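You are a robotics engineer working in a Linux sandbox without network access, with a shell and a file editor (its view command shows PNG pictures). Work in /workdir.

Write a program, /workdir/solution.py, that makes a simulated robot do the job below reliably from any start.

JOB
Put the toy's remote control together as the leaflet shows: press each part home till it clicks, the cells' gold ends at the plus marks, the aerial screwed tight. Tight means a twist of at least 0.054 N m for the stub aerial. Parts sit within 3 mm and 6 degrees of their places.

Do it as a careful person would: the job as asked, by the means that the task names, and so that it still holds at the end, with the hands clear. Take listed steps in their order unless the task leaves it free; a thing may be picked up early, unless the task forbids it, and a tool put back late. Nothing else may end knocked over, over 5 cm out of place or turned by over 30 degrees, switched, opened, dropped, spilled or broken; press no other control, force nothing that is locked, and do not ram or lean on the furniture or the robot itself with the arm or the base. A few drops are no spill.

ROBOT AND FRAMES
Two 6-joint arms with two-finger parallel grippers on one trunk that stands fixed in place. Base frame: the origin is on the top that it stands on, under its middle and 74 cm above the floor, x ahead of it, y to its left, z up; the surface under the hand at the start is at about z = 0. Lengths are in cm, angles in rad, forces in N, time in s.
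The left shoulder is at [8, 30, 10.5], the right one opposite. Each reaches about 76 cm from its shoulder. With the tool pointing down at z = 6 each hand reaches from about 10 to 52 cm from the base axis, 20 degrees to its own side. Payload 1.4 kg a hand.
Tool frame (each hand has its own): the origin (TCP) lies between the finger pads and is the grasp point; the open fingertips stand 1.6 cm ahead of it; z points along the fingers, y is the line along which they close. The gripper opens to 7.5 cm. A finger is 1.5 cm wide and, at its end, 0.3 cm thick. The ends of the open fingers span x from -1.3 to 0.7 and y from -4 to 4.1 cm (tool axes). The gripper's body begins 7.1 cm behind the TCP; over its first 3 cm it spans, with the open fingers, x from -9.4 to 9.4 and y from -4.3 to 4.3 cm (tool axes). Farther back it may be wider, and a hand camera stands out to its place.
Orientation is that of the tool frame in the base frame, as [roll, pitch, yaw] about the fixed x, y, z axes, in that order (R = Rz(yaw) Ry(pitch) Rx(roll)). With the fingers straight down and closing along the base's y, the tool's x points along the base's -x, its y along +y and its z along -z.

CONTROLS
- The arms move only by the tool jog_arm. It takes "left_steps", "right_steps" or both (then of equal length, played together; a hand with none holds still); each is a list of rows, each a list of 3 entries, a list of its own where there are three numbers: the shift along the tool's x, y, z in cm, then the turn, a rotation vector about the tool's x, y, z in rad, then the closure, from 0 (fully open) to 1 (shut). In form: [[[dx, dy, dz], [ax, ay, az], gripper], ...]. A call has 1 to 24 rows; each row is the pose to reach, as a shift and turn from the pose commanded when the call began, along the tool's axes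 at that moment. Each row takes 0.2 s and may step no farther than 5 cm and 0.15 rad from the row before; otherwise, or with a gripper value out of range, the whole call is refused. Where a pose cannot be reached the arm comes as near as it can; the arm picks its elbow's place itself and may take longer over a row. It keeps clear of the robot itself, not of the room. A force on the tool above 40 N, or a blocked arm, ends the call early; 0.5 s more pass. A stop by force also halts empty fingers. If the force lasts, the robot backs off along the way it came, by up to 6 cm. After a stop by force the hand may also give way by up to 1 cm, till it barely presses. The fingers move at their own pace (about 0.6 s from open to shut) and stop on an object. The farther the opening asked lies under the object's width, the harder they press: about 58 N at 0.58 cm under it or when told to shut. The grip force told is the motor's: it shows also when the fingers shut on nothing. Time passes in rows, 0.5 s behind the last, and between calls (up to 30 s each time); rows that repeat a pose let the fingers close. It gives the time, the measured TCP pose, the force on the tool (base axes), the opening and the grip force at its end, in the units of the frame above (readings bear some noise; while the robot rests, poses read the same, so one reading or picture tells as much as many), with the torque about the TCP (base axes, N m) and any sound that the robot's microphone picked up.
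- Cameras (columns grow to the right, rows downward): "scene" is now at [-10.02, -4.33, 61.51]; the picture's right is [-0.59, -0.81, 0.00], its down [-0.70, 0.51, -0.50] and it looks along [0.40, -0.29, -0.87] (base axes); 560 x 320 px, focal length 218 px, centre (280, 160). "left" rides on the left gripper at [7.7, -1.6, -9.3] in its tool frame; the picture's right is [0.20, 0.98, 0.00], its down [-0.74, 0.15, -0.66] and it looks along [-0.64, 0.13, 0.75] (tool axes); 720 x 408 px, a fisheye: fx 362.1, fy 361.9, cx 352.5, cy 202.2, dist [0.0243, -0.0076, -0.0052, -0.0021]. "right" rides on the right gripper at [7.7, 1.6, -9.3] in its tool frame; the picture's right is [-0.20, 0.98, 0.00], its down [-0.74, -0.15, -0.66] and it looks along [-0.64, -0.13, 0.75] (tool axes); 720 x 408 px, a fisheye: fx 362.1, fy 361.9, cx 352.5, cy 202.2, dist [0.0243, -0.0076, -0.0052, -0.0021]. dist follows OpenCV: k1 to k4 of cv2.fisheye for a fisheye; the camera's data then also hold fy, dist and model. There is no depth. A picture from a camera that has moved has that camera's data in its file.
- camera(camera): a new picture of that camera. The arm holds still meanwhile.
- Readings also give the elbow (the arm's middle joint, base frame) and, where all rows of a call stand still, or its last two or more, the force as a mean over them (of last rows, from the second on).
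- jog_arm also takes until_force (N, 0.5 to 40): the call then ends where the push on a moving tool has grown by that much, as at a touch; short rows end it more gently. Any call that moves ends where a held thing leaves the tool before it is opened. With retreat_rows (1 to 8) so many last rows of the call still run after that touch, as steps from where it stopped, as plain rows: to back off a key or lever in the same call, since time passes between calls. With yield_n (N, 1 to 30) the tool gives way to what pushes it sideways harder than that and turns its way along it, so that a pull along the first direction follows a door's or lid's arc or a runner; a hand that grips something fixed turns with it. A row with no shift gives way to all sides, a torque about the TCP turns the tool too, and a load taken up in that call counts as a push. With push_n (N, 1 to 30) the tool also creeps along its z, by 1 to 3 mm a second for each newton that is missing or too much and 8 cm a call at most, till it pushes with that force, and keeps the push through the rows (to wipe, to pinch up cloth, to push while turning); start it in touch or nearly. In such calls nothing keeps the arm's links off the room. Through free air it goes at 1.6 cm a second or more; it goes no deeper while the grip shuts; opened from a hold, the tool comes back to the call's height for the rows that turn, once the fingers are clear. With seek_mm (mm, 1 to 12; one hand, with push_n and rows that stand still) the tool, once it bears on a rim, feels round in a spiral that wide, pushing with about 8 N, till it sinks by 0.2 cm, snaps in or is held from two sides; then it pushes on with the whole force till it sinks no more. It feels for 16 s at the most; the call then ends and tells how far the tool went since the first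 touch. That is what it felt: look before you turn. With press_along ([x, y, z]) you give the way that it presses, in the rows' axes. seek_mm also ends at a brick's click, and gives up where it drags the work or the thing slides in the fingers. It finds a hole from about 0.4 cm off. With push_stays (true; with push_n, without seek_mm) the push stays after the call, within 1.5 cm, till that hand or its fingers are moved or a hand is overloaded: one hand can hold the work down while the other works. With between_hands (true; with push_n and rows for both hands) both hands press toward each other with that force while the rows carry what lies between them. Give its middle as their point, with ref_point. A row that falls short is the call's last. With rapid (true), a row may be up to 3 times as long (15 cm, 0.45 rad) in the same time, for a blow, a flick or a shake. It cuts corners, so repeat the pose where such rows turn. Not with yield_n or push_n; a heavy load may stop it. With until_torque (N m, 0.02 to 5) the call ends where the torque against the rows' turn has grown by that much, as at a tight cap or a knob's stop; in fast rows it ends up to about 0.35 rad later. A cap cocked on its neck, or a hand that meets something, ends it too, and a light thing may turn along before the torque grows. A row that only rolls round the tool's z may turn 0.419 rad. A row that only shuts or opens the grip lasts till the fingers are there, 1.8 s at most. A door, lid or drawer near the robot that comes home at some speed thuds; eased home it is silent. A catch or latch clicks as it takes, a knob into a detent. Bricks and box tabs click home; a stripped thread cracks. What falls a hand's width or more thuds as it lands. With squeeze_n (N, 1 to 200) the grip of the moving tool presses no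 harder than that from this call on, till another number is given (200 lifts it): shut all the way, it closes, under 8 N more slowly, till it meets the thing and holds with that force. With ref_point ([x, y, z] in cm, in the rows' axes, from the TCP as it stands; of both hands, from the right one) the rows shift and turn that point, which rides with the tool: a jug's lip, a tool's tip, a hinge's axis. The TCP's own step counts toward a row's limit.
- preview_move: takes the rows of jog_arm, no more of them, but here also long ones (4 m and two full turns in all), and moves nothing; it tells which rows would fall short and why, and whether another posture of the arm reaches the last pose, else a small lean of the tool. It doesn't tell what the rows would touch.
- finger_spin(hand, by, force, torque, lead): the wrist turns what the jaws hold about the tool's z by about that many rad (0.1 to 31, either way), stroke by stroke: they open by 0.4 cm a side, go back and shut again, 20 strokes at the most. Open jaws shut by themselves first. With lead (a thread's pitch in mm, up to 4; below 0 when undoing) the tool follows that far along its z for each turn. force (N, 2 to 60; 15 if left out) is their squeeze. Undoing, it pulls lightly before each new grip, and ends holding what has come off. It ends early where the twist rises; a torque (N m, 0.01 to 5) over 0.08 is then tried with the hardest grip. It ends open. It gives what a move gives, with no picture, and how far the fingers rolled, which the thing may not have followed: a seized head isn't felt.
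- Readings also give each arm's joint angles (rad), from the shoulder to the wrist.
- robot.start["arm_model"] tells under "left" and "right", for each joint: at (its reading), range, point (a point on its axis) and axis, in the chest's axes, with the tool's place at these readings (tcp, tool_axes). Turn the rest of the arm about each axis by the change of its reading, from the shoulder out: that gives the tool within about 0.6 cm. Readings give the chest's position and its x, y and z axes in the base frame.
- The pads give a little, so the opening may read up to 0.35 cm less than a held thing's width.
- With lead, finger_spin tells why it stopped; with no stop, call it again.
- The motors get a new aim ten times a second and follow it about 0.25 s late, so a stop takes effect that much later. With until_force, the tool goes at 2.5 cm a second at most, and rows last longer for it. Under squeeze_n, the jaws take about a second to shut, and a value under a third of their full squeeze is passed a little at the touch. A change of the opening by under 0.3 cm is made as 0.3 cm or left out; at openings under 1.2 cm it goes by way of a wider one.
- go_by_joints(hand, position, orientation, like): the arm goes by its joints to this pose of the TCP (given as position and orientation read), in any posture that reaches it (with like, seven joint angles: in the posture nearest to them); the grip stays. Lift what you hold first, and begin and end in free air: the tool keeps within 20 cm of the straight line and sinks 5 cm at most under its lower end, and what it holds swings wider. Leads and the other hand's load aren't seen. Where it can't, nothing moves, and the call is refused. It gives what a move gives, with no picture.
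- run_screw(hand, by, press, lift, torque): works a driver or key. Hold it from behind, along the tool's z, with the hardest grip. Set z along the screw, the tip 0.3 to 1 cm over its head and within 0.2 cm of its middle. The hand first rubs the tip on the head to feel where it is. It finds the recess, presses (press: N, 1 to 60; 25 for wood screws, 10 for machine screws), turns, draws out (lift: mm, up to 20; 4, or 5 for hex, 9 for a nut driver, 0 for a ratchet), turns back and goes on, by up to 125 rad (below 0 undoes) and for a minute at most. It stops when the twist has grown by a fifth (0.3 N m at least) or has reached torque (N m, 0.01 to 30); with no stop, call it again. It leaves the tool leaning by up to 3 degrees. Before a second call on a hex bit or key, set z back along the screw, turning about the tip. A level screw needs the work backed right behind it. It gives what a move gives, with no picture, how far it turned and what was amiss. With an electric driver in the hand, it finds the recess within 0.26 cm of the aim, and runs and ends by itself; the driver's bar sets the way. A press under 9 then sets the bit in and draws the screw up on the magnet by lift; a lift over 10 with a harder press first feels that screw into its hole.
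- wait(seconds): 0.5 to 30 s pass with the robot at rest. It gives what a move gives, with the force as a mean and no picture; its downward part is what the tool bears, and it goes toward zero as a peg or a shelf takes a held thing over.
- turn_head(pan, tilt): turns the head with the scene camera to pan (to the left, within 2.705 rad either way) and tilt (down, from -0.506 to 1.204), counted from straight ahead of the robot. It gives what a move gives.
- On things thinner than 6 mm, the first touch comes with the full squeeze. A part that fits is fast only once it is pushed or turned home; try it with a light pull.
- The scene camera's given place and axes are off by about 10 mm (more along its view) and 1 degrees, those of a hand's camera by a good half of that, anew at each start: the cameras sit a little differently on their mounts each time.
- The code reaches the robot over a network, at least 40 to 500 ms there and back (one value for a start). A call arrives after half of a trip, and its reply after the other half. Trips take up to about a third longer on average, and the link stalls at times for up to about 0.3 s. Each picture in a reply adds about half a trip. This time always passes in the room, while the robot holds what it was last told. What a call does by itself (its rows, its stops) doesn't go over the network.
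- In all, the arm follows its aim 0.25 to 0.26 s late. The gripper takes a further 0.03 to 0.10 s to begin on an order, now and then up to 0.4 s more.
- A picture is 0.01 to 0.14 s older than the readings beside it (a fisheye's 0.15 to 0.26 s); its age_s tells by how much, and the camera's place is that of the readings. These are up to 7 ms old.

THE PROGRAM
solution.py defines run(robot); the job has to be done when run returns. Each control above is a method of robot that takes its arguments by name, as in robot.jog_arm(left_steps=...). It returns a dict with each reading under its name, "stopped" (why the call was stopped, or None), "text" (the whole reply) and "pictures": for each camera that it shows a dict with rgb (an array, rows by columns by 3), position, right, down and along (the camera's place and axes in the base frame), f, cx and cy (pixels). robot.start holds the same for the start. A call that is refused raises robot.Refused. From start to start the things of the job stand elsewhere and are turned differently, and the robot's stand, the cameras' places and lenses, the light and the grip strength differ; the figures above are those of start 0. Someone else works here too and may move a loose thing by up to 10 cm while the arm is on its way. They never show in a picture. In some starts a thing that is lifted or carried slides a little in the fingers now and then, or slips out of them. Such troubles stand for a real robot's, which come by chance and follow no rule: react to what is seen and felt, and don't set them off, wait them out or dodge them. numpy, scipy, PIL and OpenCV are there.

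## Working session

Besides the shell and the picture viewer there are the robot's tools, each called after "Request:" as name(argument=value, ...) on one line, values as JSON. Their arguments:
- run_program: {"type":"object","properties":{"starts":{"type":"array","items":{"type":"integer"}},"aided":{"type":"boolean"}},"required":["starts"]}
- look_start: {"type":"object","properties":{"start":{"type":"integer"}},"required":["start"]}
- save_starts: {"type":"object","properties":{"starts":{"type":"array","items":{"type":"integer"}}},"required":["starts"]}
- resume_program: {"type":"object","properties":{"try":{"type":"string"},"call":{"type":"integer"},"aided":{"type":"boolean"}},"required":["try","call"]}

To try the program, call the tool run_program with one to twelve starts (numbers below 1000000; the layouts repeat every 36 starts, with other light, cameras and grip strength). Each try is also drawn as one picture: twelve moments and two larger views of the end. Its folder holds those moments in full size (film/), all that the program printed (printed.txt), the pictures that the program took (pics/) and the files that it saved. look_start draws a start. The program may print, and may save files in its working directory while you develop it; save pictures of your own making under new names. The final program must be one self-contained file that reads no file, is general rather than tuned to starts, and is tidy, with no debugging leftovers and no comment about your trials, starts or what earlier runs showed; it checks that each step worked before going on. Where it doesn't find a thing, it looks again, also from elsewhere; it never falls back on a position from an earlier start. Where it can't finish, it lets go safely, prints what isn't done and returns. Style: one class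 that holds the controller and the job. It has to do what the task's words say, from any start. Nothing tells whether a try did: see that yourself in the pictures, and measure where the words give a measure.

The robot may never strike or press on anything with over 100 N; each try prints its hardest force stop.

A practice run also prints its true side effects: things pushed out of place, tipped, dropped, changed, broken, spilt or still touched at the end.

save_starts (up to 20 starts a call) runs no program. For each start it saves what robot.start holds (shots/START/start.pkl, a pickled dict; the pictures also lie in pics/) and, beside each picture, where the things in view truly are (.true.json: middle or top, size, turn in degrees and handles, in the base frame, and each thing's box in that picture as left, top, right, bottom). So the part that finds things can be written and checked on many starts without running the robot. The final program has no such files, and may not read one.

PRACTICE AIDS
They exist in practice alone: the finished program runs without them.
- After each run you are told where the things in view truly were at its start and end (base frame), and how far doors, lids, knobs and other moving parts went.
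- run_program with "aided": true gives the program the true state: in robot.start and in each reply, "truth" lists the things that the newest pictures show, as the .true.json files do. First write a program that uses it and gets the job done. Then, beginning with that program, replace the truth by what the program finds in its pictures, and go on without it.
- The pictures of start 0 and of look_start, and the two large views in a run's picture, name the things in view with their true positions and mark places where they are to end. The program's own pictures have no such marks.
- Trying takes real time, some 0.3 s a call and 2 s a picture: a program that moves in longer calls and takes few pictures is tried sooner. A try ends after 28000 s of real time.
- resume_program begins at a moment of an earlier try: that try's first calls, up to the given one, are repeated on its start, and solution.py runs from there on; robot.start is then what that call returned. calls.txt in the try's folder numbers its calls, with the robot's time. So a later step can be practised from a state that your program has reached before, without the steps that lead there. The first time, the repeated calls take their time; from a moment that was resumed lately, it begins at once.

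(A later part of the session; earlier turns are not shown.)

Request:
run_program(starts=[276,277,278,279,280,281,282,283,284,285,286,287], aided=true)

```text
start 276: the program ran to its end; ended at 1388 s after 626 calls; force stops 0; side effects: none; picture: runs/092_start276/film.png
truly, at the start (base frame, cm): remote control case middle [23.4, -31.8, 1.7], turned -154.0 degrees; horn button middle [28.3, -68.8, 0.9], turned 158.0 degrees; battery cell middle [30.8, -8.2, 0.7], turned 165.0 degrees; battery cell middle [13.3, -10.9, 1.3], turned 86.0 degrees; circuit board middle [20.8, -9.3, 2.0], turned -89.0 degrees; lever switch middle [20.1, -22.5, 1.0], turned 66.0 degrees; lever switch middle [40.1, -52.1, 1.0], turned 59.0 degrees; face cover middle [16.2, -45.4, 0.7], turned -147.0 degrees; lever knob middle [37.8, -28.1, 0.6], turned 172.0 degrees; lever knob middle [27.0, -17.7, 0.6], turned 38.0 degrees; stub aerial middle [14.7, -16.2, 4.2], turned -89.0 degrees; battery cover middle [37.8, -17.6, 0.6], turned -101.0 degrees; remote control leaflet middle [60.1, -28.0, 13.3], turned -86.0 degrees; core pin holder middle [31.0, 51.5, 1.0], turned -90.0 degrees; parts rest middle [17.6, -10.4, 0.8], turned -89.0 degrees; mould leaflet middle [52.4, 72.0, 13.3], turned -90.0 degrees
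truly, at the end (base frame, cm): remote control case middle [26.2, 6.0, 1.7], turned -30.0 degrees; horn button middle [48.7, -16.7, 0.9], turned -126.0 degrees; battery cell middle [30.8, -8.2, 0.7], turned 165.0 degrees; battery cell middle [13.3, -10.9, 1.3], turned 86.0 degrees; circuit board middle [26.8, 7.0, 1.7], turned -30.0 degrees; lever switch middle [30.4, 5.0, 2.7], turned -30.0 degrees; lever switch middle [23.3, 9.1, 2.7], turned 60.0 degrees; radio module middle [18.8, -66.2, 0.5], turned 73.0 degrees; face cover middle [16.2, -45.4, 0.7], turned -147.0 degrees; lever knob middle [37.8, -28.1, 0.6], turned 172.0 degrees; lever knob middle [27.0, -17.7, 0.6], turned 38.0 degrees; stub aerial middle [14.7, -16.2, 4.2], turned -89.0 degrees; battery cover middle [37.8, -17.6, 0.6], turned -101.0 degrees; remote control leaflet middle [60.1, -28.0, 13.3], turned -86.0 degrees; parts rest middle [17.6, -10.4, 0.8], turned -89.0 degrees
ENOUGH

start 277: the program ran to its end; ended at 1833 s after 1145 calls; force stops 0; side effects: none; picture: runs/092_start277/film.png
truly, at the start (base frame, cm): remote control case middle [32.3, 6.2, 1.7], turned -4.0 degrees; horn button middle [37.1, -27.5, 0.9], turned -15.0 degrees; battery cell middle [16.2, 31.4, 0.7], turned -97.0 degrees; battery cell middle [23.2, 28.0, 0.7], turned -129.0 degrees; circuit board middle [39.9, 28.1, 2.0], turned -86.0 degrees; lever switch middle [26.0, -36.6, 1.0], turned 26.0 degrees; lever switch middle [45.4, -3.3, 1.0], turned -114.0 degrees; radio module middle [16.6, -20.1, 0.5], turned 58.0 degrees; face cover middle [17.8, -0.4, 0.7], turned -85.0 degrees; lever knob middle [28.5, -1.9, 0.6], turned -68.0 degrees; lever knob middle [37.9, -17.6,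 0.6], turned 11.0 degrees; stub aerial middle [34.2, 21.0, 4.2], turned -86.0 degrees; battery cover middle [39.4, -9.2, 0.6], turned -175.0 degrees; parts rest middle [36.8, 26.9, 0.8], turned -86.0 degrees; remote control leaflet middle [60.9, -6.9, 13.3], turned -89.0 degrees
truly, at the end (base frame, cm): remote control case middle [33.8, 5.0, 1.7], turned -33.0 degrees; horn button middle [34.4, 6.0, 2.2], turned 35.0 degrees; lever switch middle [31.0, 8.2, 2.7], turned 145.0 degrees; lever switch middle [37.9, 3.7, 2.7], turned -34.0 degrees; face cover middle [34.4, 6.0, 1.9], turned -33.0 degrees; lever knob middle [37.8, 3.7, 3.9], turned 11.0 degrees; lever knob middle [31.0, 8.2, 3.9], turned -127.0 degrees; stub aerial middle [40.1, 2.3, 6.3], turned 72.0 degrees; battery cover middle [32.7, 3.4, 1.8], turned 147.0 degrees; parts rest middle [36.9, 26.9, 0.8], turned -86.0 degrees; remote control leaflet middle [60.9, -6.9, 13.3], turned -89.0 degrees

start 278: the program ran to its end; ended at 1773 s after 1034 calls; force stops 0; side effects: rc radio is still touched; picture: runs/092_start278/film.png
truly, at the start (base frame, cm): remote control case middle [17.0, -45.0, 1.7], turned 96.0 degrees; horn button middle [30.5, -26.3, 0.9], turned 165.0 degrees; battery cell middle [27.6, -3.8, 1.3], turned -28.0 degrees; battery cell middle [10.6, 0.3, 0.7], turned 114.0 degrees; circuit board middle [37.0, -2.6, 2.0], turned -95.0 degrees; lever switch middle [13.3, -21.9, 1.0], turned -88.0 degrees; lever switch middle [43.2, -36.4, 1.0], turned 113.0 degrees; radio module middle [37.4, -35.7, 0.5], turned -3.0 degrees; face cover middle [25.6, -65.0, 0.7], turned -97.0 degrees; lever knob middle [27.5, -19.1, 0.6], turned 7.0 degrees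; stub aerial middle [30.3, -8.8, 4.2], turned -95.0 degrees; battery cover middle [23.1, -23.3, 0.6], turned 91.0 degrees; remote control leaflet middle [61.1, -22.7, 13.3], turned -89.0 degrees; core pin holder middle [31.0, 51.5, 1.0], turned -90.0 degrees; parts rest middle [33.7, -3.3, 0.8], turned -95.0 degrees; mould leaflet middle [52.4, 72.0, 13.3], turned -90.0 degrees
truly, at the end (base frame, cm): remote control case middle [20.0, 14.1, 1.7], turned 1.0 degrees; horn button middle [20.0, 15.3, 2.2], turned -125.0 degrees; battery cell middle [27.3, -3.9, 1.3], turned -29.0 degrees; battery cell middle [10.6, 0.3, 0.7], turned 114.0 degrees; circuit board middle [20.0, 15.3, 1.7], turned 1.0 degrees; lever switch middle [24.1, 15.3, 2.7], turned 0.0 degrees; lever switch middle [15.9, 15.2, 2.7], turned 0.0 degrees; radio module middle [17.9, 15.1, 2.5], turned -154.0 degrees; face cover middle [25.6, -65.0, 0.7], turned -97.0 degrees; lever knob middle [27.5, -19.1, 0.6], turned 7.0 degrees; stub aerial middle [30.3, -8.8, 4.2], turned -95.0 degrees; battery cover middle [23.1, -23.3, 0.6], turned 91.0 degrees; parts rest middle [33.7, -3.3, 0.8], turned -95.0 degrees; remote control leaflet middle [61.1, -22.7, 13.3], turned -89.0 degrees; core pin holder middle [31.0, 51.5, 1.0], turned -90.0 degrees
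ENOUGH

start 279: the program ran to its end; ended at 1450 s after 986 calls; force stops 0; side effects: none; picture: runs/092_start279/film.png
truly, at the start (base frame, cm): remote control case middle [14.6, -8.0, 1.7], turned -157.0 degrees; horn button middle [26.0, -13.7, 0.9], turned 99.0 degrees; battery cell middle [10.5, 17.9, 0.7], turned 33.0 degrees; battery cell middle [21.8, 30.2, 0.7], turned 51.0 degrees; circuit board middle [29.2, 12.7, 2.0], turned -91.0 degrees; lever switch middle [27.3, 0.4, 1.0], turned 164.0 degrees; lever switch middle [18.9, -34.6, 1.0], turned -163.0 degrees; radio module middle [13.5, -20.3, 0.5], turned 125.0 degrees; face cover middle [15.8, -45.3, 0.7], turned -133.0 degrees; lever knob middle [31.6, -14.2, 0.6], turned 55.0 degrees; lever knob middle [23.6, -29.7, 0.6], turned -165.0 degrees; stub aerial middle [22.8, 6.1, 4.2], turned -91.0 degrees; battery cover middle [26.9, -22.0, 0.6], turned -159.0 degrees; parts rest middle [26.0, 11.8, 0.8], turned -91.0 degrees; remote control leaflet middle [56.1, -0.4, 13.3], turned -90.0 degrees; core pin holder middle [26.0, 66.5, 1.0], turned -90.0 degrees
truly, at the end (base frame, cm): remote control case middle [20.3, -3.7, 1.7], turned -36.0 degrees; horn button middle [21.0, -2.8, 2.2], turned 92.0 degrees; battery cell middle [21.5, -6.9, 1.4], turned -36.0 degrees; battery cell middle [16.9, -3.6, 1.4], turned -36.0 degrees; lever switch middle [17.7, -0.4, 2.7], turned 54.0 degrees; face cover middle [21.0, -2.7, 1.9], turned -36.0 degrees; lever knob middle [24.3, -5.2, 3.9], turned 49.0 degrees; lever knob middle [17.7, -0.4, 3.9], turned -166.0 degrees; stub aerial middle [26.5, -6.8, 6.3], turned 15.0 degrees; battery cover middle [19.2, -5.3, 1.8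], turned -36.0 degrees; parts rest middle [26.0, 11.8, 0.8], turned -91.0 degrees; remote control leaflet middle [56.1, -0.4, 13.3], turned -90.0 degrees; core pin holder middle [26.0, 66.5, 1.0], turned -90.0 degrees

start 280: the program ran to its end; ended at 1894 s after 1082 calls; force stops 0; side effects: none; picture: runs/092_start280/film.png
truly, at the start (base frame, cm): remote control case middle [34.7, -6.7, 1.7], turned 130.0 degrees; horn button middle [49.9, -26.0, 0.9], turned -87.0 degrees; battery cell middle [11.3, -4.7, 0.7], turned 10.0 degrees; battery cell middle [5.2, 16.5, 0.7], turned -12.0 degrees; circuit board middle [19.1, 14.4, 2.0], turned -42.0 degrees; lever switch middle [42.9, -22.8, 1.0], turned -119.0 degrees; lever switch middle [33.2, 5.0, 1.0], turned 168.0 degrees; radio module middle [13.8, -22.4, 0.5], turned -106.0 degrees; face cover middle [35.9, -47.4, 0.7], turned 75.0 degrees; lever knob middle [30.2, -13.0, 0.6], turned 127.0 degrees; stub aerial middle [20.0, 5.2, 4.2], turned -42.0 degrees; battery cover middle [51.3, -20.1, 0.6], turned -38.0 degrees; parts rest middle [17.7, 11.4, 0.8], turned -42.0 degrees; remote control leaflet middle [53.4, 13.0, 13.3], turned -44.0 degrees
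truly, at the end (base frame, cm): remote control case middle [26.8, -7.0, 1.7], turned -152.0 degrees; horn button middle [27.3, -8.0, 2.2], turned -156.0 degrees; lever switch middle [31.0, -6.1, 2.7], turned -152.0 degrees; lever switch middle [23.7, -9.9, 2.7], turned -63.0 degrees; face cover middle [27.4, -8.0, 1.9], turned -152.0 degrees; lever knob middle [23.7, -9.9, 3.9], turned 21.0 degrees; lever knob middle [31.0, -6.1, 3.9], turned 45.0 degrees; stub aerial middle [21.3, -11.2, 6.3], turned 111.0 degrees; battery cover middle [25.9, -5.3, 1.8], turned -153.0 degrees; parts rest middle [17.7, 11.3, 0.8], turned -42.0 degrees; remote control leaflet middle [53.2, 12.6, 13.3], turned -44.0 degrees

start 281: the program ran to its end; ended at 1959 s after 1382 calls; force stops 0; side effects: none; picture: runs/092_start281/film.png
truly, at the start (base frame, cm): remote control case middle [19.2, 9.8, 1.7], turned 63.0 degrees; horn button middle [20.7, -5.9, 0.9], turned -117.0 degrees; battery cell middle [38.4, 37.0, 0.7], turned 93.0 degrees; circuit board middle [31.8, 30.7, 2.0], turned -92.0 degrees; lever switch middle [41.4, -6.2, 1.0], turned -21.0 degrees; lever switch middle [32.1, -5.0, 1.0], turned 92.0 degrees; radio module middle [36.1, -14.4, 0.5], turned -131.0 degrees; face cover middle [30.1, -26.8, 0.7], turned -175.0 degrees; lever knob middle [31.1, 16.9, 0.6], turned 87.0 degrees; lever knob middle [37.7, -33.9, 0.6], turned -93.0 degrees; stub aerial middle [25.3, 24.2, 4.2], turned -92.0 degrees; battery cover middle [35.1, 7.8, 0.6], turned 48.0 degrees; parts rest middle [28.6, 29.9, 0.8], turned -92.0 degrees; remote control leaflet middle [59.0, 7.4, 13.3], turned -93.0 degrees
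truly, at the end (base frame, cm): remote control case middle [22.3, -2.4, 1.7], turned 149.0 degrees; horn button middle [21.6, -3.4, 2.2], turned 71.0 degrees; lever switch middle [25.2, -5.5, 2.7], turned 60.0 degrees; lever switch middle [18.2, -1.3, 2.7], turned 149.0 degrees; face cover middle [21.6, -3.4, 1.9], turned 149.0 degrees; lever knob middle [18.1, -1.3, 3.9], turned -175.0 degrees; lever knob middle [25.2, -5.5, 3.9], turned 122.0 degrees; stub aerial middle [15.8, 0.1, 6.3], turned 103.0 degrees; battery cover middle [23.2, -0.7, 1.8], turned 149.0 degrees; parts rest middle [28.6, 29.9, 0.8], turned -92.0 degrees; remote control leaflet middle [59.0, 7.4, 13.3], turned -93.0 degrees

start 282: the program ran to its end; ended at 1657 s after 1122 calls; force stops 0; side effects: none; picture: runs/092_start282/film.png
truly, at the start (base frame, cm): remote control case middle [31.0, -11.2, 1.7], turned -96.0 degrees; horn button middle [28.7, -26.6, 0.9], turned -50.0 degrees; battery cell middle [9.4, 13.1, 1.1], turned 27.0 degrees; battery cell middle [35.3, 19.8, 0.7], turned -150.0 degrees; circuit board middle [20.9, 10.5, 2.0], turned -79.0 degrees; lever switch middle [17.8, -14.0, 1.0], turned 175.0 degrees; radio module middle [28.9, -36.7, 0.5], turned 19.0 degrees; face cover middle [36.1, -28.9, 0.7], turned 87.0 degrees; stub aerial middle [16.1, 2.7, 4.2], turned -79.0 degrees; battery cover middle [44.9, -28.2, 0.6], turned -93.0 degrees; remote control leaflet middle [60.0, -21.2, 13.3], turned -86.0 degrees; parts rest middle [18.0, 9.0, 0.8], turned -79.0 degrees; core pin holder middle [31.0, 61.5, 1.0], turned -90.0 degrees
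truly, at the end (base frame, cm): remote control case middle [26.2, -6.5, 1.7], turned -154.0 degrees; horn button middle [26.7, -7.6, 2.2], turned -146.0 degrees; lever switch middle [30.4, -5.7, 2.7], turned -155.0 degrees; lever switch middle [23.0, -9.3, 2.7], turned 114.0 degrees; face cover middle [26.7, -7.6, 1.9], turned -154.0 degrees; lever knob middle [30.4, -5.7, 3.9], turned 111.0 degrees; lever knob middle [23.0, -9.3, 3.9], turned 41.0 degrees; stub aerial middle [20.6, -10.6, 6.3], turned -71.0 degrees; battery cover middle [25.3, -4.8, 1.8], turned 26.0 degrees; parts rest middle [18.0, 9.0, 0.8], turned -79.0 degrees; core pin holder middle [31.0, 61.5, 1.0], turned -90.0 degrees; remote control leaflet middle [60.0, -21.2, 13.3], turned -86.0 degrees

start 283: the program ran to its end; ended at 1320 s after 888 calls; force stops 0; side effects: none; picture: runs/092_start283/film.png
truly, at the start (base frame, cm): remote control case middle [28.4, -24.7, 1.7], turned 68.0 degrees; horn button middle [44.1, -26.6, 0.9], turned -120.0 degrees; battery cell middle [36.1, -1.1, 1.3], turned -1.0 degrees; battery cell middle [34.5, 13.9, 0.7], turned -155.0 degrees; circuit board middle [41.3, 2.9, 2.0], turned -86.0 degrees; lever switch middle [39.7, -22.9, 1.0], turned -75.0 degrees; lever switch middle [38.7, -35.5, 1.0], turned -6.0 degrees; radio module middle [25.3, -45.6, 0.5], turned -41.0 degrees; face cover middle [13.6, -16.3, 0.7], turned -67.0 degrees; lever knob middle [10.7, -49.3, 0.6], turned -54.0 degrees; lever knob middle [18.6, -49.1, 0.6], turned 134.0 degrees; stub aerial middle [35.6, -4.2, 4.2], turned -86.0 degrees; battery cover middle [35.5, -57.7, 0.6], turned -175.0 degrees; remote control leaflet middle [61.0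, -20.9, 13.3], turned -89.0 degrees; core pin holder middle [31.0, 51.5, 1.0], turned -90.0 degrees; parts rest middle [38.2, 1.7, 0.8], turned -86.0 degrees
truly, at the end (base frame, cm): remote control case middle [18.2, 7.4, 1.7], turned -38.0 degrees; horn button middle [18.9, 8.3, 2.2], turned -47.0 degrees; battery cell middle [19.2, 4.2, 1.4], turned -40.0 degrees; battery cell middle [14.9, 7.7, 1.4], turned -39.0 degrees; lever switch middle [22.2, 5.8, 2.7], turned 52.0 degrees; lever switch middle [15.7, 10.9, 2.7], turned 52.0 degrees; face cover middle [19.0, 8.4, 1.9], turned -38.0 degrees; lever knob middle [15.7, 10.9, 3.9], turned -72.0 degrees; lever knob middle [22.2, 5.8, 3.9], turned 145.0 degrees; stub aerial middle [24.3, 4.1, 6.3], turned -140.0 degrees; battery cover middle [17.0, 5.9, 1.8], turned -39.0 degrees; parts rest middle [38.2, 1.7, 0.8], turned -86.0 degrees; core pin holder middle [31.0, 51.5, 1.0], turned -90.0 degrees

start 284: the program ran to its end; ended at 1423 s after 936 calls; force stops 0; side effects: none; picture: runs/092_start284/film.png
truly, at the start (base frame, cm): remote control case middle [22.9, -12.8, 1.7], turned 106.0 degrees; horn button middle [25.2, -24.8, 0.9], turned 128.0 degrees; battery cell middle [6.4, 7.4, 0.7], turned -58.0 degrees; battery cell middle [31.1, 21.3, 0.7], turned 132.0 degrees; circuit board middle [36.8, 6.4, 2.0], turned -105.0 degrees; lever switch middle [13.5, 0.6, 1.0], turned 11.0 degrees; lever switch middle [37.5, -11.3, 1.0], turned -139.0 degrees; radio module middle [19.0, -36.6, 0.5], turned -130.0 degrees; face cover middle [35.9, -50.7, 0.7], turned 167.0 degrees; lever knob middle [33.6, -24.3, 0.6], turned -83.0 degrees; stub aerial middle [29.1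, 1.4, 4.2], turned -105.0 degrees; battery cover middle [44.8, -21.0, 0.6], turned -113.0 degrees; parts rest middle [33.4, 6.3, 0.8], turned -105.0 degrees; remote control leaflet middle [61.2, -5.4, 13.3], turned -87.0 degrees; core pin holder middle [31.0, 61.5, 1.0], turned -90.0 degrees
truly, at the end (base frame, cm): remote control case middle [17.1, 10.8, 1.7], turned -40.0 degrees; horn button middle [17.9, 11.7, 2.2], turned 78.0 degrees; battery cell middle [18.0, 7.5, 1.4], turned -41.0 degrees; battery cell middle [13.7, 11.2, 1.4], turned -41.0 degrees; lever switch middle [20.9, 9.0, 2.7], turned -41.0 degrees; lever switch middle [14.7, 14.3, 2.7], turned -131.0 degrees; face cover middle [17.9, 11.7, 1.9], turned -40.0 degrees; lever knob middle [14.7, 14.3, 3.9], turned -78.0 degrees; lever knob middle [21.0, 9.0, 3.9], turned 161.0 degrees; stub aerial middle [23.0, 7.3, 6.3], turned 47.0 degrees; battery cover middle [15.8, 9.3, 1.8], turned -40.0 degrees; parts rest middle [33.5, 6.3, 0.8], turned -105.0 degrees; core pin holder middle [31.0, 61.5, 1.0], turned -90.0 degrees

start 285: the program ran to its end; ended at 2066 s after 1272 calls; force stops 0; side effects: none; picture: runs/092_start285/film.png
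truly, at the start (base frame, cm): remote control case middle [35.6, -0.8, 1.7], turned 19.0 degrees; horn button middle [14.1, -23.8, 0.9], turned 159.0 degrees; battery cell middle [12.7, 18.9, 0.7], turned -160.0 degrees; battery cell middle [30.2, 19.2, 1.3], turned -14.0 degrees; circuit board middle [37.6, 22.7, 2.0], turned -82.0 degrees; lever switch middle [9.5, -44.6, 1.0], turned 71.0 degrees; lever switch middle [23.5, 2.8, 1.0], turned -164.0 degrees; radio module middle [42.2, -11.0, 0.5], turned 95.0 degrees; face cover middle [30.2, -38.9, 0.7], turned -82.0 degrees; lever knob middle [29.7, -9.4, 0.6], turned -51.0 degrees; stub aerial middle [32.4, 15.1, 4.2], turned -82.0 degrees; battery cover middle [40.1, -21.4, 0.6], turned -156.0 degrees; parts rest middle [34.6, 21.3, 0.8], turned -82.0 degrees; remote control leaflet middle [60.0, -10.1, 13.3], turned -92.0 degrees; core pin holder middle [31.0, 71.5, 1.0], turned -90.0 degrees
truly, at the end (base frame, cm): remote control case middle [37.7, 3.5, 1.7], turned -99.0 degrees; horn button middle [38.8, 3.3, 2.2], turned 89.0 degrees; lever switch middle [39.5, 7.3, 2.7], turned -10.0 degrees; lever switch middle [38.2, -0.8, 2.7], turned -99.0 degrees; face cover middle [38.9, 3.3, 1.9], turned -99.0 degrees; lever knob middle [39.5, 7.3, 3.9], turned -89.0 degrees; lever knob middle [38.1, -0.8, 3.9], turned 137.0 degrees; stub aerial middle [37.8, -3.5, 6.3], turned -178.0 degrees; battery cover middle [35.8, 3.8, 1.8], turned -99.0 degrees; parts rest middle [34.5, 21.3, 0.8], turned -82.0 degrees; remote control leaflet middle [60.0, -10.1, 13.3], turned -92.0 degrees

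start 286: the program ran to its end; ended at 1591 s after 991 calls; force stops 0; side effects: none; picture: runs/092_start286/film.png
truly, at the start (base frame, cm): remote control case middle [30.2, 1.7, 1.7], turned 171.0 degrees; battery cell middle [-2.8, 21.5, 0.7], turned -81.0 degrees; battery cell middle [21.5, 31.0, 0.7], turned 63.0 degrees; circuit board middle [26.1, 19.2, 2.0], turned -73.0 degrees; lever switch middle [4.0, -12.1, 1.0], turned 107.0 degrees; lever switch middle [16.3, -7.3, 1.0], turned -147.0 degrees; radio module middle [11.2, -9.9, 0.5], turned 139.0 degrees; face cover middle [18.8, -28.6, 0.7], turned 79.0 degrees; lever knob middle [36.4, 13.0, 0.6], turned -38.0 degrees; stub aerial middle [22.1, 10.9, 4.2], turned -73.0 degrees; battery cover middle [7.6, 10.6, 0.6], turned 84.0 degrees; parts rest middle [23.3, 17.4, 0.8], turned -73.0 degrees; remote control leaflet middle [52.9, 2.5, 13.3], turned -94.0 degrees
truly, at the end (base frame, cm): remote control case middle [21.5, 0.7, 1.7], turned -38.0 degrees; horn button middle [22.2, 1.5, 2.2], turned 178.0 degrees; lever switch middle [19.0, 4.1, 2.7], turned -129.0 degrees; face cover middle [22.3, 1.6, 1.9], turned -38.0 degrees; lever knob middle [19.0, 4.1, 3.9], turned -179.0 degrees; lever knob middle [25.5, -1.0, 3.9], turned -48.0 degrees; stub aerial middle [27.6, -2.6, 6.3], turned -94.0 degrees; battery cover middle [20.3, -0.8, 1.8], turned 142.0 degrees; parts rest middle [23.3, 17.3, 0.8], turned -73.0 degrees; remote control leaflet middle [52.9, 2.5, 13.3], turned -94.0 degrees

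start 287: the program ran to its end; ended at 1544 s after 972 calls; force stops 0; side effects: none; picture: runs/092_start287/film.png
truly, at the start (base frame, cm): remote control case middle [29.2, 10.7, 1.7], turned -26.0 degrees; horn button middle [48.1, -21.7, 0.9], turned 38.0 degrees; battery cell middle [38.2, 30.8, 0.7], turned -154.0 degrees; battery cell middle [34.3, 42.3, 0.7], turned 133.0 degrees; circuit board middle [32.7, 30.0, 2.0], turned -90.0 degrees; lever switch middle [16.3, 3.4, 1.0], turned -141.0 degrees; lever switch middle [41.0, 0.0, 1.0], turned 100.0 degrees; radio module middle [35.7, -25.7, 0.5], turned -84.0 degrees; face cover middle [24.3, -15.2, 0.7], turned -54.0 degrees; lever knob middle [36.9, -15.2, 0.6], turned -15.0 degrees; lever knob middle [27.1, 1.4, 0.6], turned 5.0 degrees; stub aerial middle [26.5, 23.2, 4.2], turned -90.0 degrees; battery cover middle [43.0, 14.8, 0.6], turned -106.0 degrees; parts rest middle [29.5, 29.0, 0.8], turned -90.0 degrees; remote control leaflet middle [60.3, 12.3, 13.3], turned -95.0 degrees
truly, at the end (base frame, cm): remote control case middle [29.8, 11.2, 1.7], turned -29.0 degrees; horn button middle [30.4, 12.2, 2.2], turned -111.0 degrees; lever switch middle [26.8, 14.1, 2.7], turned 60.0 degrees; lever switch middle [34.0, 10.2, 2.7], turned -29.0 degrees; face cover middle [30.4, 12.2, 1.9], turned -29.0 degrees; lever knob middle [26.8, 14.1, 3.9], turned 120.0 degrees; lever knob middle [34.0, 10.2, 3.9], turned -50.0 degrees; stub aerial middle [36.4, 8.9, 6.3], turned -118.0 degrees; battery cover middle [28.9, 9.5, 1.8], turned 151.0 degrees; parts rest middle [29.5, 29.0, 0.8], turned -90.0 degrees; remote control leaflet middle [60.3, 12.3, 13.3], turned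 -95.0 degrees; core pin holder middle [31.0, 81.5, 1.0], turned -90.0 degrees
```

```bash
cd /workdir; cat dev/ov.sh; dev/ov.sh 092 2>&1 | cut -c1-220 | head -70
```

```text
#!/bin/bash
# overview of a batch
for d in /workdir/runs/$(printf %03d $1)_start${2:-*}; do echo "== ${d##*_start}: $(grep -c . $d/printed.txt)"; awk '/^STEP/{step=$2":"$3} /TROUBLE/{c=$2; $1="";$2=""; k=step $0; if(k!=last){if(last!="")print "  ",first,last,"x" n; n=0; first=c}; last=k; n++} /SLIP|LANDED|Error/{print substr($0,1,150)} END{if(last!="")print "  ",first,last,"x" n}' $d/log.txt; done
dev/ov.sh: line 3: printf: 092: invalid octal number
grep: /workdir/runs/000_start*/printed.txt: No such file or directory
== *: 
awk: fatal: cannot open file `/workdir/runs/000_start*/log.txt' for reading: No such file or directory
```

```bash
cd /workdir; awk '/STEP 8 /,0' runs/092_start276/log.txt | cut -c1-200 | head -170
```

```text
STEP 8 button CHECKPOINT 348
 loc 351 r button q0.91 s0.82 n118 [28.14, -68.96, 0.05, -0.94, 0.2, -4.85] e0.2 0.2s
   plan c351 ('button', 'right', (0.0), (0.0), None)
 loc 354 r button q0.92 s0.82 n146 [28.2, -69.03, 0.23, -0.3, -0.33, -4.71] e0.2 0.1s
 loc 359 r button q0.89 s0.82 n158 [28.18, -69.13, 0.19, 0.35, -0.07, -4.67] e0.4 0.1s
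   touch c362 39.39 -64.29 0.42 -179.79 0.67 -125.14 F 0.5 0.6 3.0 o 2.61
   floor c362 -0.07787112762888482
   grip c367 1.04 60.1 [0.1, -0.4, 0.2]
   hold c367 [-0.07, 0.03, 0.14] [-0.1, -0.1, -0.1]
   !! c369 stopped in row 24 (right hand): the held thing left the tool; the commanded pose is now the measured one ['heard: thud', 'stopped in row 24 (right hand): the held thing left the tool; the c
   TROUBLE c369 the button has slipped out
   SLIP button [43.26, -7.47, 17.15, -10.17, -12.81, 69.28] since grip 11.3
      at jog:1049 < jog:2656 < play:1059 < go:1140 < travel:1165 < approach:1855 < bring:2362 < fit_part:2444
   LANDED [([48.7, -16.7, 0.9], [0.0, 1.8], -126.0, 0)]
 loc 373 l case q0.87 s0.75 n1846 [25.75, 6.16, -0.02, -0.41, 0.87, -30.11] e0.5 0.2s
 loc 376 r case q0.82 s0.56 n557 [25.86, 6.41, -0.16, -0.07, -0.14, -29.61] e0.5 0.2s
 loc 376 r button None 1.1s
 loc 378 r case q0.81 s0.64 n1024 [25.79, 6.09, -0.26, -0.55, 0.37, -29.36] e0.4 0.2s
 loc 378 r button None 1.7s
 loc 381 l case None 0.1s
 loc 381 l button None 1.2s
 loc 384 r case None 0.1s
 loc 384 r lying button q0.70 s0.35 n16 [38.56, -10.61, 1.27, 3.46, 2.57, 91.09] e11.8 WRONG 0.9s
 loc 386 r case q0.83 s0.68 n1185 [25.72, 6.1, -0.07, -0.39, 0.38, -29.16] e0.5 0.2s
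 loc 386 r lying button None 1.5s
 loc 388 r case q0.76 s0.68 n958 [25.84, 6.35, 0.17, -0.06, 0.74, -29.59] e0.5 0.2s
 loc 388 r rest q0.97 s0.87 n187 [17.19, -10.16, 0.16, -0.46, 0.08, -88.79] e0.5 0.1s
 loc 388 r battery cover q0.96 s0.86 n163 [37.82, -17.43, -0.31, 0.28, -0.03, 79.09] e0.2 0.1s
 loc 388 r case q0.78 s0.68 n960 [25.85, 6.32, 0.14, -0.05, 0.69, -29.65] e0.5 0.2s
 loc 390 l case q0.68 s0.64 n872 [26.24, 6.04, -0.47, -0.66, 0.49, -29.69] e0.1 0.4s
 loc 390 l rest q0.97 s0.71 n198 [17.41, -10.24, -0.24, -0.86, -0.14, -89.06] e0.2 0.1s
 loc 390 l case q0.68 s0.64 n887 [26.2, 5.95, -0.4, -0.72, 0.41, -29.77] e0.0 0.4s
 loc 392 r case q0.82 s0.69 n867 [26.11, 6.2, -0.0, -0.21, 0.02, -30.49] e0.2 0.2s
 loc 392 r battery cover q0.97 s0.89 n216 [37.67, -17.57, -0.26, 0.63, 0.08, 78.55] e0.1 0.1s
 loc 392 r case q0.82 s0.69 n856 [26.1, 6.19, 0.0, -0.22, 0.0, -30.49] e0.2 0.2s
 loc 394 r face cover q0.74 s0.72 n328 [16.07, -45.76, 0.18, 0.23, -1.05, -147.26] e0.4 0.1s
 loc 394 r case None 0.1s
 loc 396 r battery cover q0.97 s0.91 n251 [37.65, -17.49, -0.21, 0.39, 0.11, 79.08] e0.2 0.1s
 loc 396 r case None 0.1s
 loc 398 r case None 0.1s
 loc 400 l case q0.81 s0.70 n766 [26.24, 6.09, -0.35, -0.52, 0.26, -29.74] e0.1 0.2s
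 loc 400 l case q0.81 s0.70 n759 [26.24, 6.08, -0.34, -0.56, 0.31, -29.76] e0.1 0.2s
 loc 402 r case q0.76 s0.60 n407 [26.03, 6.26, 0.23, 0.03, 0.39, -29.58] e0.3 0.2s
 loc 402 r rest q0.99 s0.84 n335 [17.27, -10.28, 0.24, -0.64, 0.37, -88.81] e0.3 0.1s
 loc 402 r battery cover q0.96 s0.84 n166 [37.81, -17.49, -0.19, 0.49, -0.2, 79.11] e0.1 0.1s
 loc 402 r case q0.75 s0.61 n415 [26.04, 6.21, 0.24, -0.26, 0.3, -29.61] e0.3 0.2s
 loc 404 r case None 0.1s
 loc 406 r case None 0.1s
 loc 408 r battery cover q0.97 s0.92 n266 [37.6, -17.5, -0.18, 0.36, 0.04, 79.07] e0.2 0.1s
 loc 408 r case None 0.1s
 loc 410 r battery cover q0.97 s0.91 n264 [37.54, -17.39, -0.23, 0.47, 0.03, 79.06] e0.3 0.1s
 loc 410 r case None 0.1s
 loc 412 r case None 0.1s
 loc 415 r rest q0.76 s0.64 n248 [17.19, -10.32, 0.16, -1.01, 0.17, -89.03] e0.4 0.1s
 loc 415 r case q0.76 s0.62 n635 [26.02, 6.25, -0.01, -0.17, 0.93, -30.12] e0.3 0.2s
 loc 418 r case None 0.1s
 loc 420 r case None 0.1s
 loc 422 r case q0.75 s0.63 n823 [26.09, 5.97, 0.01, -0.5, 0.56, -29.87] e0.1 0.2s
 loc 422 r rest q0.98 s0.82 n268 [17.42, -10.52, 0.1, -0.55, 0.01, -88.88] e0.2 0.1s
 loc 422 r case q0.73 s0.63 n813 [26.09, 5.97, 0.0, -0.43, 0.58, -29.82] e0.1 0.2s
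 loc 424 r rest q0.98 s0.85 n270 [17.51, -10.66, 0.11, -0.69, -0.12, -89.17] e0.3 0.1s
 loc 424 r battery cover q0.96 s0.89 n187 [37.95, -17.86, -0.27, -0.09, -0.03, 78.98] e0.3 0.1s
 loc 424 r case q0.81 s0.60 n230 [26.28, 5.86, -0.05, -0.51, 0.12, -30.86] e0.2 0.2s
 loc 426 l case q0.78 s0.71 n1609 [25.89, 5.89, -0.0, -0.61, 0.89, -30.09] e0.3 0.2s
 loc 426 l battery cover q0.96 s0.86 n160 [37.86, -18.12, -0.47, 0.89, 0.56, 78.74] e0.5 0.1s
 loc 426 l case q0.79 s0.71 n1618 [25.92, 5.9, 0.06, -0.53, 0.83, -30.05] e0.3 0.2s
 loc 428 r rest q0.70 s0.67 n224 [17.26, -10.64, 0.01, -1.26, -0.13, -88.82] e0.4 0.2s
 loc 428 r case q0.84 s0.60 n683 [25.9, 5.76, -0.11, -0.66, 0.54, -30.69] e0.4 0.2s
 loc 430 l case q0.76 s0.64 n854 [25.65, 6.03, -0.02, -0.31, 1.22, -30.22] e0.5 0.2s
 loc 430 l rest q0.97 s0.77 n295 [16.97, -10.44, 0.04, -1.34, -0.19, -89.13] e0.6 0.1s
 loc 430 l case q0.74 s0.65 n857 [25.66, 6.04, -0.01, -0.31, 1.24, -30.16] e0.5 0.2s
 loc 432 l case None 0.1s
 loc 434 r case q0.74 s0.61 n851 [25.95, 6.02, -0.04, -0.15, 0.6, -29.77] e0.2 0.2s
 loc 434 r rest q0.96 s0.81 n277 [17.36, -10.56, 0.13, -0.71, -0.1, -88.69] e0.3 0.1s
 loc 434 r battery cover q0.97 s0.92 n219 [37.68, -17.66, -0.17, 0.7, -0.21, 79.28] e0.1 0.1s
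 loc 434 r case q0.76 s0.62 n865 [25.93, 6.04, -0.05, -0.14, 0.55, -29.76] e0.3 0.2s
 loc 436 r battery cover q0.97 s0.87 n225 [37.62, -17.74, -0.2, 0.43, 0.46, 79.1] e0.2 0.1s
 loc 436 r case q0.72 s0.56 n368 [25.96, 6.04, -0.19, -0.54, 0.17, -30.14] e0.2 0.3s
 loc 438 r battery cover q0.95 s0.84 n129 [37.46, -17.56, -0.36, 1.1, -0.05, 79.72] e0.3 0.1s
 loc 438 r case None 0.1s
 loc 440 r case q0.69 s0.58 n648 [25.79, 6.17, -0.01, -0.12, 0.6, -29.68] e0.4 0.3s
 loc 440 r battery cover q0.97 s0.90 n195 [37.55, -17.78, 0.2, 0.16, 1.08, 79.28] e0.3 0.2s
 loc 440 r case q0.67 s0.59 n636 [25.8, 6.19, -0.02, -0.1, 0.62, -29.74] e0.4 0.3s
 loc 442 l case None 0.1s
 loc 444 r case q0.76 s0.65 n975 [25.9, 6.16, 0.12, -0.25, 0.71, -29.63] e0.3 0.2s
 loc 444 r case q0.75 s0.65 n976 [25.9, 6.16, 0.11, -0.27, 0.72, -29.61] e0.3 0.2s
 loc 446 l rest q0.98 s0.77 n317 [17.22, -10.49, 0.15, -0.87, -0.32, -89.05] e0.4 0.1s
 loc 446 l case q0.77 s0.71 n1016 [25.92, 5.98, 0.09, -0.23, 0.69, -30.18] e0.3 0.2s
 loc 448 r case None 0.1s
 loc 450 r battery cover q0.97 s0.88 n238 [37.55, -17.95, 0.17, -1.0, 1.03, 79.18] e0.4 0.1s
 loc 450 r case None 0.1s
 loc 452 r case None 0.1s
 loc 454 r case q0.69 s0.62 n777 [25.93, 6.22, 0.07, -0.12, 0.68, -29.77] e0.3 0.3s
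 loc 454 r battery cover q0.97 s0.90 n184 [37.56, -17.98, 0.37, -0.0, -0.02, 79.09] e0.5 0.1s
 loc 454 r case q0.70 s0.62 n784 [25.91, 6.21, 0.05, -0.1, 0.7, -29.64] e0.4 0.3s
 loc 456 l case q0.74 s0.51 n782 [26.6, 5.65, -0.2, -0.55, 0.36, -29.93] e0.5 0.2s
 loc 456 l case q0.75 s0.52 n784 [26.49, 5.65, -0.18, -0.52, 0.31, -29.94] e0.5 0.2s
 loc 458 r case None 0.1s
 loc 462 l case None 0.1s
 loc 464 l case None 0.1s
 loc 466 r case q0.84 s0.65 n1072 [25.75, 6.07, 0.08, -0.31, 0.67, -29.36] e0.4 0.4s
 loc 466 r case q0.85 s0.65 n1065 [25.77, 6.06, 0.08, -0.29, 0.66, -29.35] e0.4 0.2s
 loc 469 r face cover q0.74 s0.65 n318 [16.0, -45.76, 0.03, -0.02, -0.27, -145.72] e0.4 0.2s
 loc 469 r case None 0.1s
 loc 471 r battery cover q0.97 s0.89 n264 [37.59, -17.9, 0.07, 0.0, 0.88, 79.18] e0.4 0.1s
 loc 471 r case q0.78 s0.54 n154 [25.91, 6.28, -0.22, -0.34, 0.62, -29.72] e0.4 0.2s
 loc 474 r case q0.92 s0.73 n1270 [25.78, 6.22, 0.27, 0.11, 0.46, -29.78] e0.5 0.2s
 loc 474 r rest q0.98 s0.84 n301 [17.18, -10.3, 0.21, -0.7, 0.04, -88.71] e0.4 0.1s
 loc 474 r case q0.91 s0.73 n1270 [25.79, 6.2, 0.28, 0.12, 0.47, -29.77] e0.4 0.2s
 loc 477 l case q0.84 s0.69 n1661 [26.15, 5.89, 0.18, -0.49, 0.06, -29.77] e0.1 0.5s
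 loc 477 l battery cover q0.95 s0.85 n164 [38.09, -18.46, -0.23, 0.08, 0.57, 78.54] e0.9 0.1s
 loc 477 l case q0.85 s0.69 n1677 [26.11, 5.93, 0.17, -0.46, 0.09, -29.8] e0.1 0.3s
 loc 479 r face cover q0.84 s0.58 n244 [15.81, -45.82, -0.02, -0.08, -0.68, -147.44] e0.6 0.1s
 loc 479 r battery cover q0.96 s0.90 n207 [37.59, -17.49, -0.07, 0.44, 0.51, 78.61] e0.2 0.2s
 loc 479 r case None 0.1s
 loc 481 l case q0.74 s0.63 n567 [26.24, 5.92, -0.25, -0.28, 0.2, -29.04] e0.1 0.3s
 loc 481 l rest q0.97 s0.68 n160 [17.5, -9.99, 0.01, -0.47, 0.17, -89.0] e0.4 0.2s
 loc 481 l case q0.71 s0.63 n551 [26.21, 5.87, -0.24, -0.31, 0.16, -29.11] e0.1 0.4s
 loc 483 r case None 0.1s
 loc 485 r rest q0.97 s0.86 n347 [17.29, -10.42, 0.27, -0.71, 0.62, -88.69] e0.3 0.2s
 loc 485 r battery cover q0.96 s0.87 n190 [37.68, -17.66, -0.09, 0.71, -0.21, 78.72] e0.1 0.2s
 loc 485 r case q0.78 s0.62 n436 [26.04, 6.12, 0.31, 0.42, 0.67, -29.19] e0.2 0.2s
 loc 487 r face cover q0.79 s0.59 n261 [15.88, -45.76, 0.08, 0.47, -0.64, -147.41] e0.5 0.2s
 loc 487 r case None 0.1s
 loc 489 l case q0.74 s0.70 n1092 [26.06, 6.13, -0.14, -0.02, 0.59, -30.0] e0.2 0.2s
 loc 489 l rest q0.96 s0.72 n200 [17.61, -10.01, 0.03, -0.49, 0.24, -88.94] e0.4 0.1s
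 loc 489 l battery cover q0.91 s0.84 n77 [37.65, -17.48, -0.19, 0.25, -0.41, 79.06] e0.2 0.1s
 loc 489 l case q0.74 s0.70 n1093 [26.06, 6.13, -0.09, -0.06, 0.53, -30.06] e0.2 0.3s
 loc 491 l case q0.76 s0.66 n992 [26.2, 5.95, -0.4, -0.53, 0.79, -29.56] e0.0 0.2s
 loc 491 l case q0.77 s0.66 n983 [26.2, 5.94, -0.37, -0.54, 0.8, -29.64] e0.1 0.2s
 loc 493 r rest q0.95 s0.69 n146 [17.27, -10.32, 0.27, -0.95, 0.69, -88.68] e0.3 0.2s
 loc 493 r case q0.78 s0.57 n228 [26.2, 6.31, 0.16, -0.03, 0.98, -29.65] e0.3 0.2s
 loc 495 r face cover q0.77 s0.69 n360 [16.07, -45.79, 0.23, -0.56, -1.17, -147.59] e0.4 0.2s
 loc 495 r case None 0.1s
 loc 497 r face cover q0.74 s0.70 n47 [15.99, -45.7, -0.1, 0.1, -0.21, -146.76] e0.4 0.2s
 loc 497 r battery cover q0.98 s0.91 n337 [37.65, -17.42, -0.01, 1.36, 0.03, 78.94] e0.2 0.2s
 loc 497 r case None 0.1s
 loc 499 r face cover q0.79 s0.59 n209 [16.03, -45.6, 0.13, 0.75, -0.51, -147.23] e0.3 0.2s
 loc 499 r case None 0.1s
 loc 501 r rest q0.97 s0.82 n178 [17.27, -10.39, 0.0, -0.24, -0.06, -88.84] e0.3 0.1s
 loc 501 r battery cover q0.97 s0.88 n209 [37.65, -17.62, -0.09, 0.11, 0.23, 78.69] e0.2 0.1s
 loc 501 r case None 0.1s
 loc 503 l case None 0.1s
 loc 505 r face cover q0.84 s0.66 n267 [16.2, -45.73, 0.26, -0.23, -0.76, -147.63] e0.3 0.2s
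 loc 505 r case None 0.1s
 loc 507 l rest q0.97 s0.87 n361 [17.39, -10.17, 0.49, -0.48, -1.29, -89.07] e0.3 0.2s
 loc 507 l battery cover q0.96 s0.87 n200 [37.87, -18.15, -0.08, 0.35, 0.96, 78.35] e0.5 0.1s
 loc 507 l case q0.79 s0.62 n397 [26.11, 5.96, 0.25, -0.2, 0.41, -30.13] e0.1 0.3s
 loc 509 r face cover q0.87 s0.63 n116 [15.95, -45.83, -0.01, 0.21, -0.45, -146.99] e0.5 0.2s
 loc 509 r battery cover q0.82 s0.85 n140 [37.64, -17.88, 0.23, 0.01, -0.17, 79.04] e0.3 0.2s
 loc 509 r case None 0.1s
 loc 511 l case None 0.1s
 loc 513 r face cover q0.86 s0.49 n312 [16.04, -45.54, 0.17, 0.12, -0.93, -147.24] e0.2 0.2s
 loc 513 r case None 0.1s
 loc 515 l case q0.69 s0.60 n576 [26.09, 6.17, -0.1, 0.29, 0.58, -30.2] e0.2 0.4s
 loc 515 l case q0.69 s0.61 n599 [26.09, 6.17, -0.09, 0.14, 0.57, -30.16] e0.2 0.4s
 loc 517 r face cover q0.84 s0.55 n250 [15.88, -45.58, -0.08, -0.56, -0.87, -147.12] e0.4 0.2s
 loc 517 r case None 0.1s
 loc 519 r rest q0.96 s0.79 n202 [17.28, -10.26, 0.24, -0.86, 0.58, -88.76] e0.3 0.2s
 loc 519 r case q0.77 s0.67 n382 [26.23, 6.47, 0.17, 0.25, 0.65, -29.31] e0.5 0.2s
 loc 521 r case q0.78 s0.59 n242 [26.23, 6.4, -0.02, -0.64, 0.71, -29.18] e0.4 0.2s
 loc 523 r battery cover q0.96 s0.90 n335 [37.7, -17.56, -0.03, 1.4, -0.26, 78.74] e0.1 0.2s
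 loc 523 r case None 0.1s
 loc 529 r rest None 0.1s
 loc 529 r case None 0.1s
 loc 532 r case None 0.1s
 loc 534 r case None 0.1s
 loc 536 l case None 0.1s
 loc 538 r face cover q0.82 s0.52 n179 [16.06, -45.58, 0.18, 0.04, -0.89, -147.05] e0.2 0.2s
 loc 538 r case None 0.1s
```

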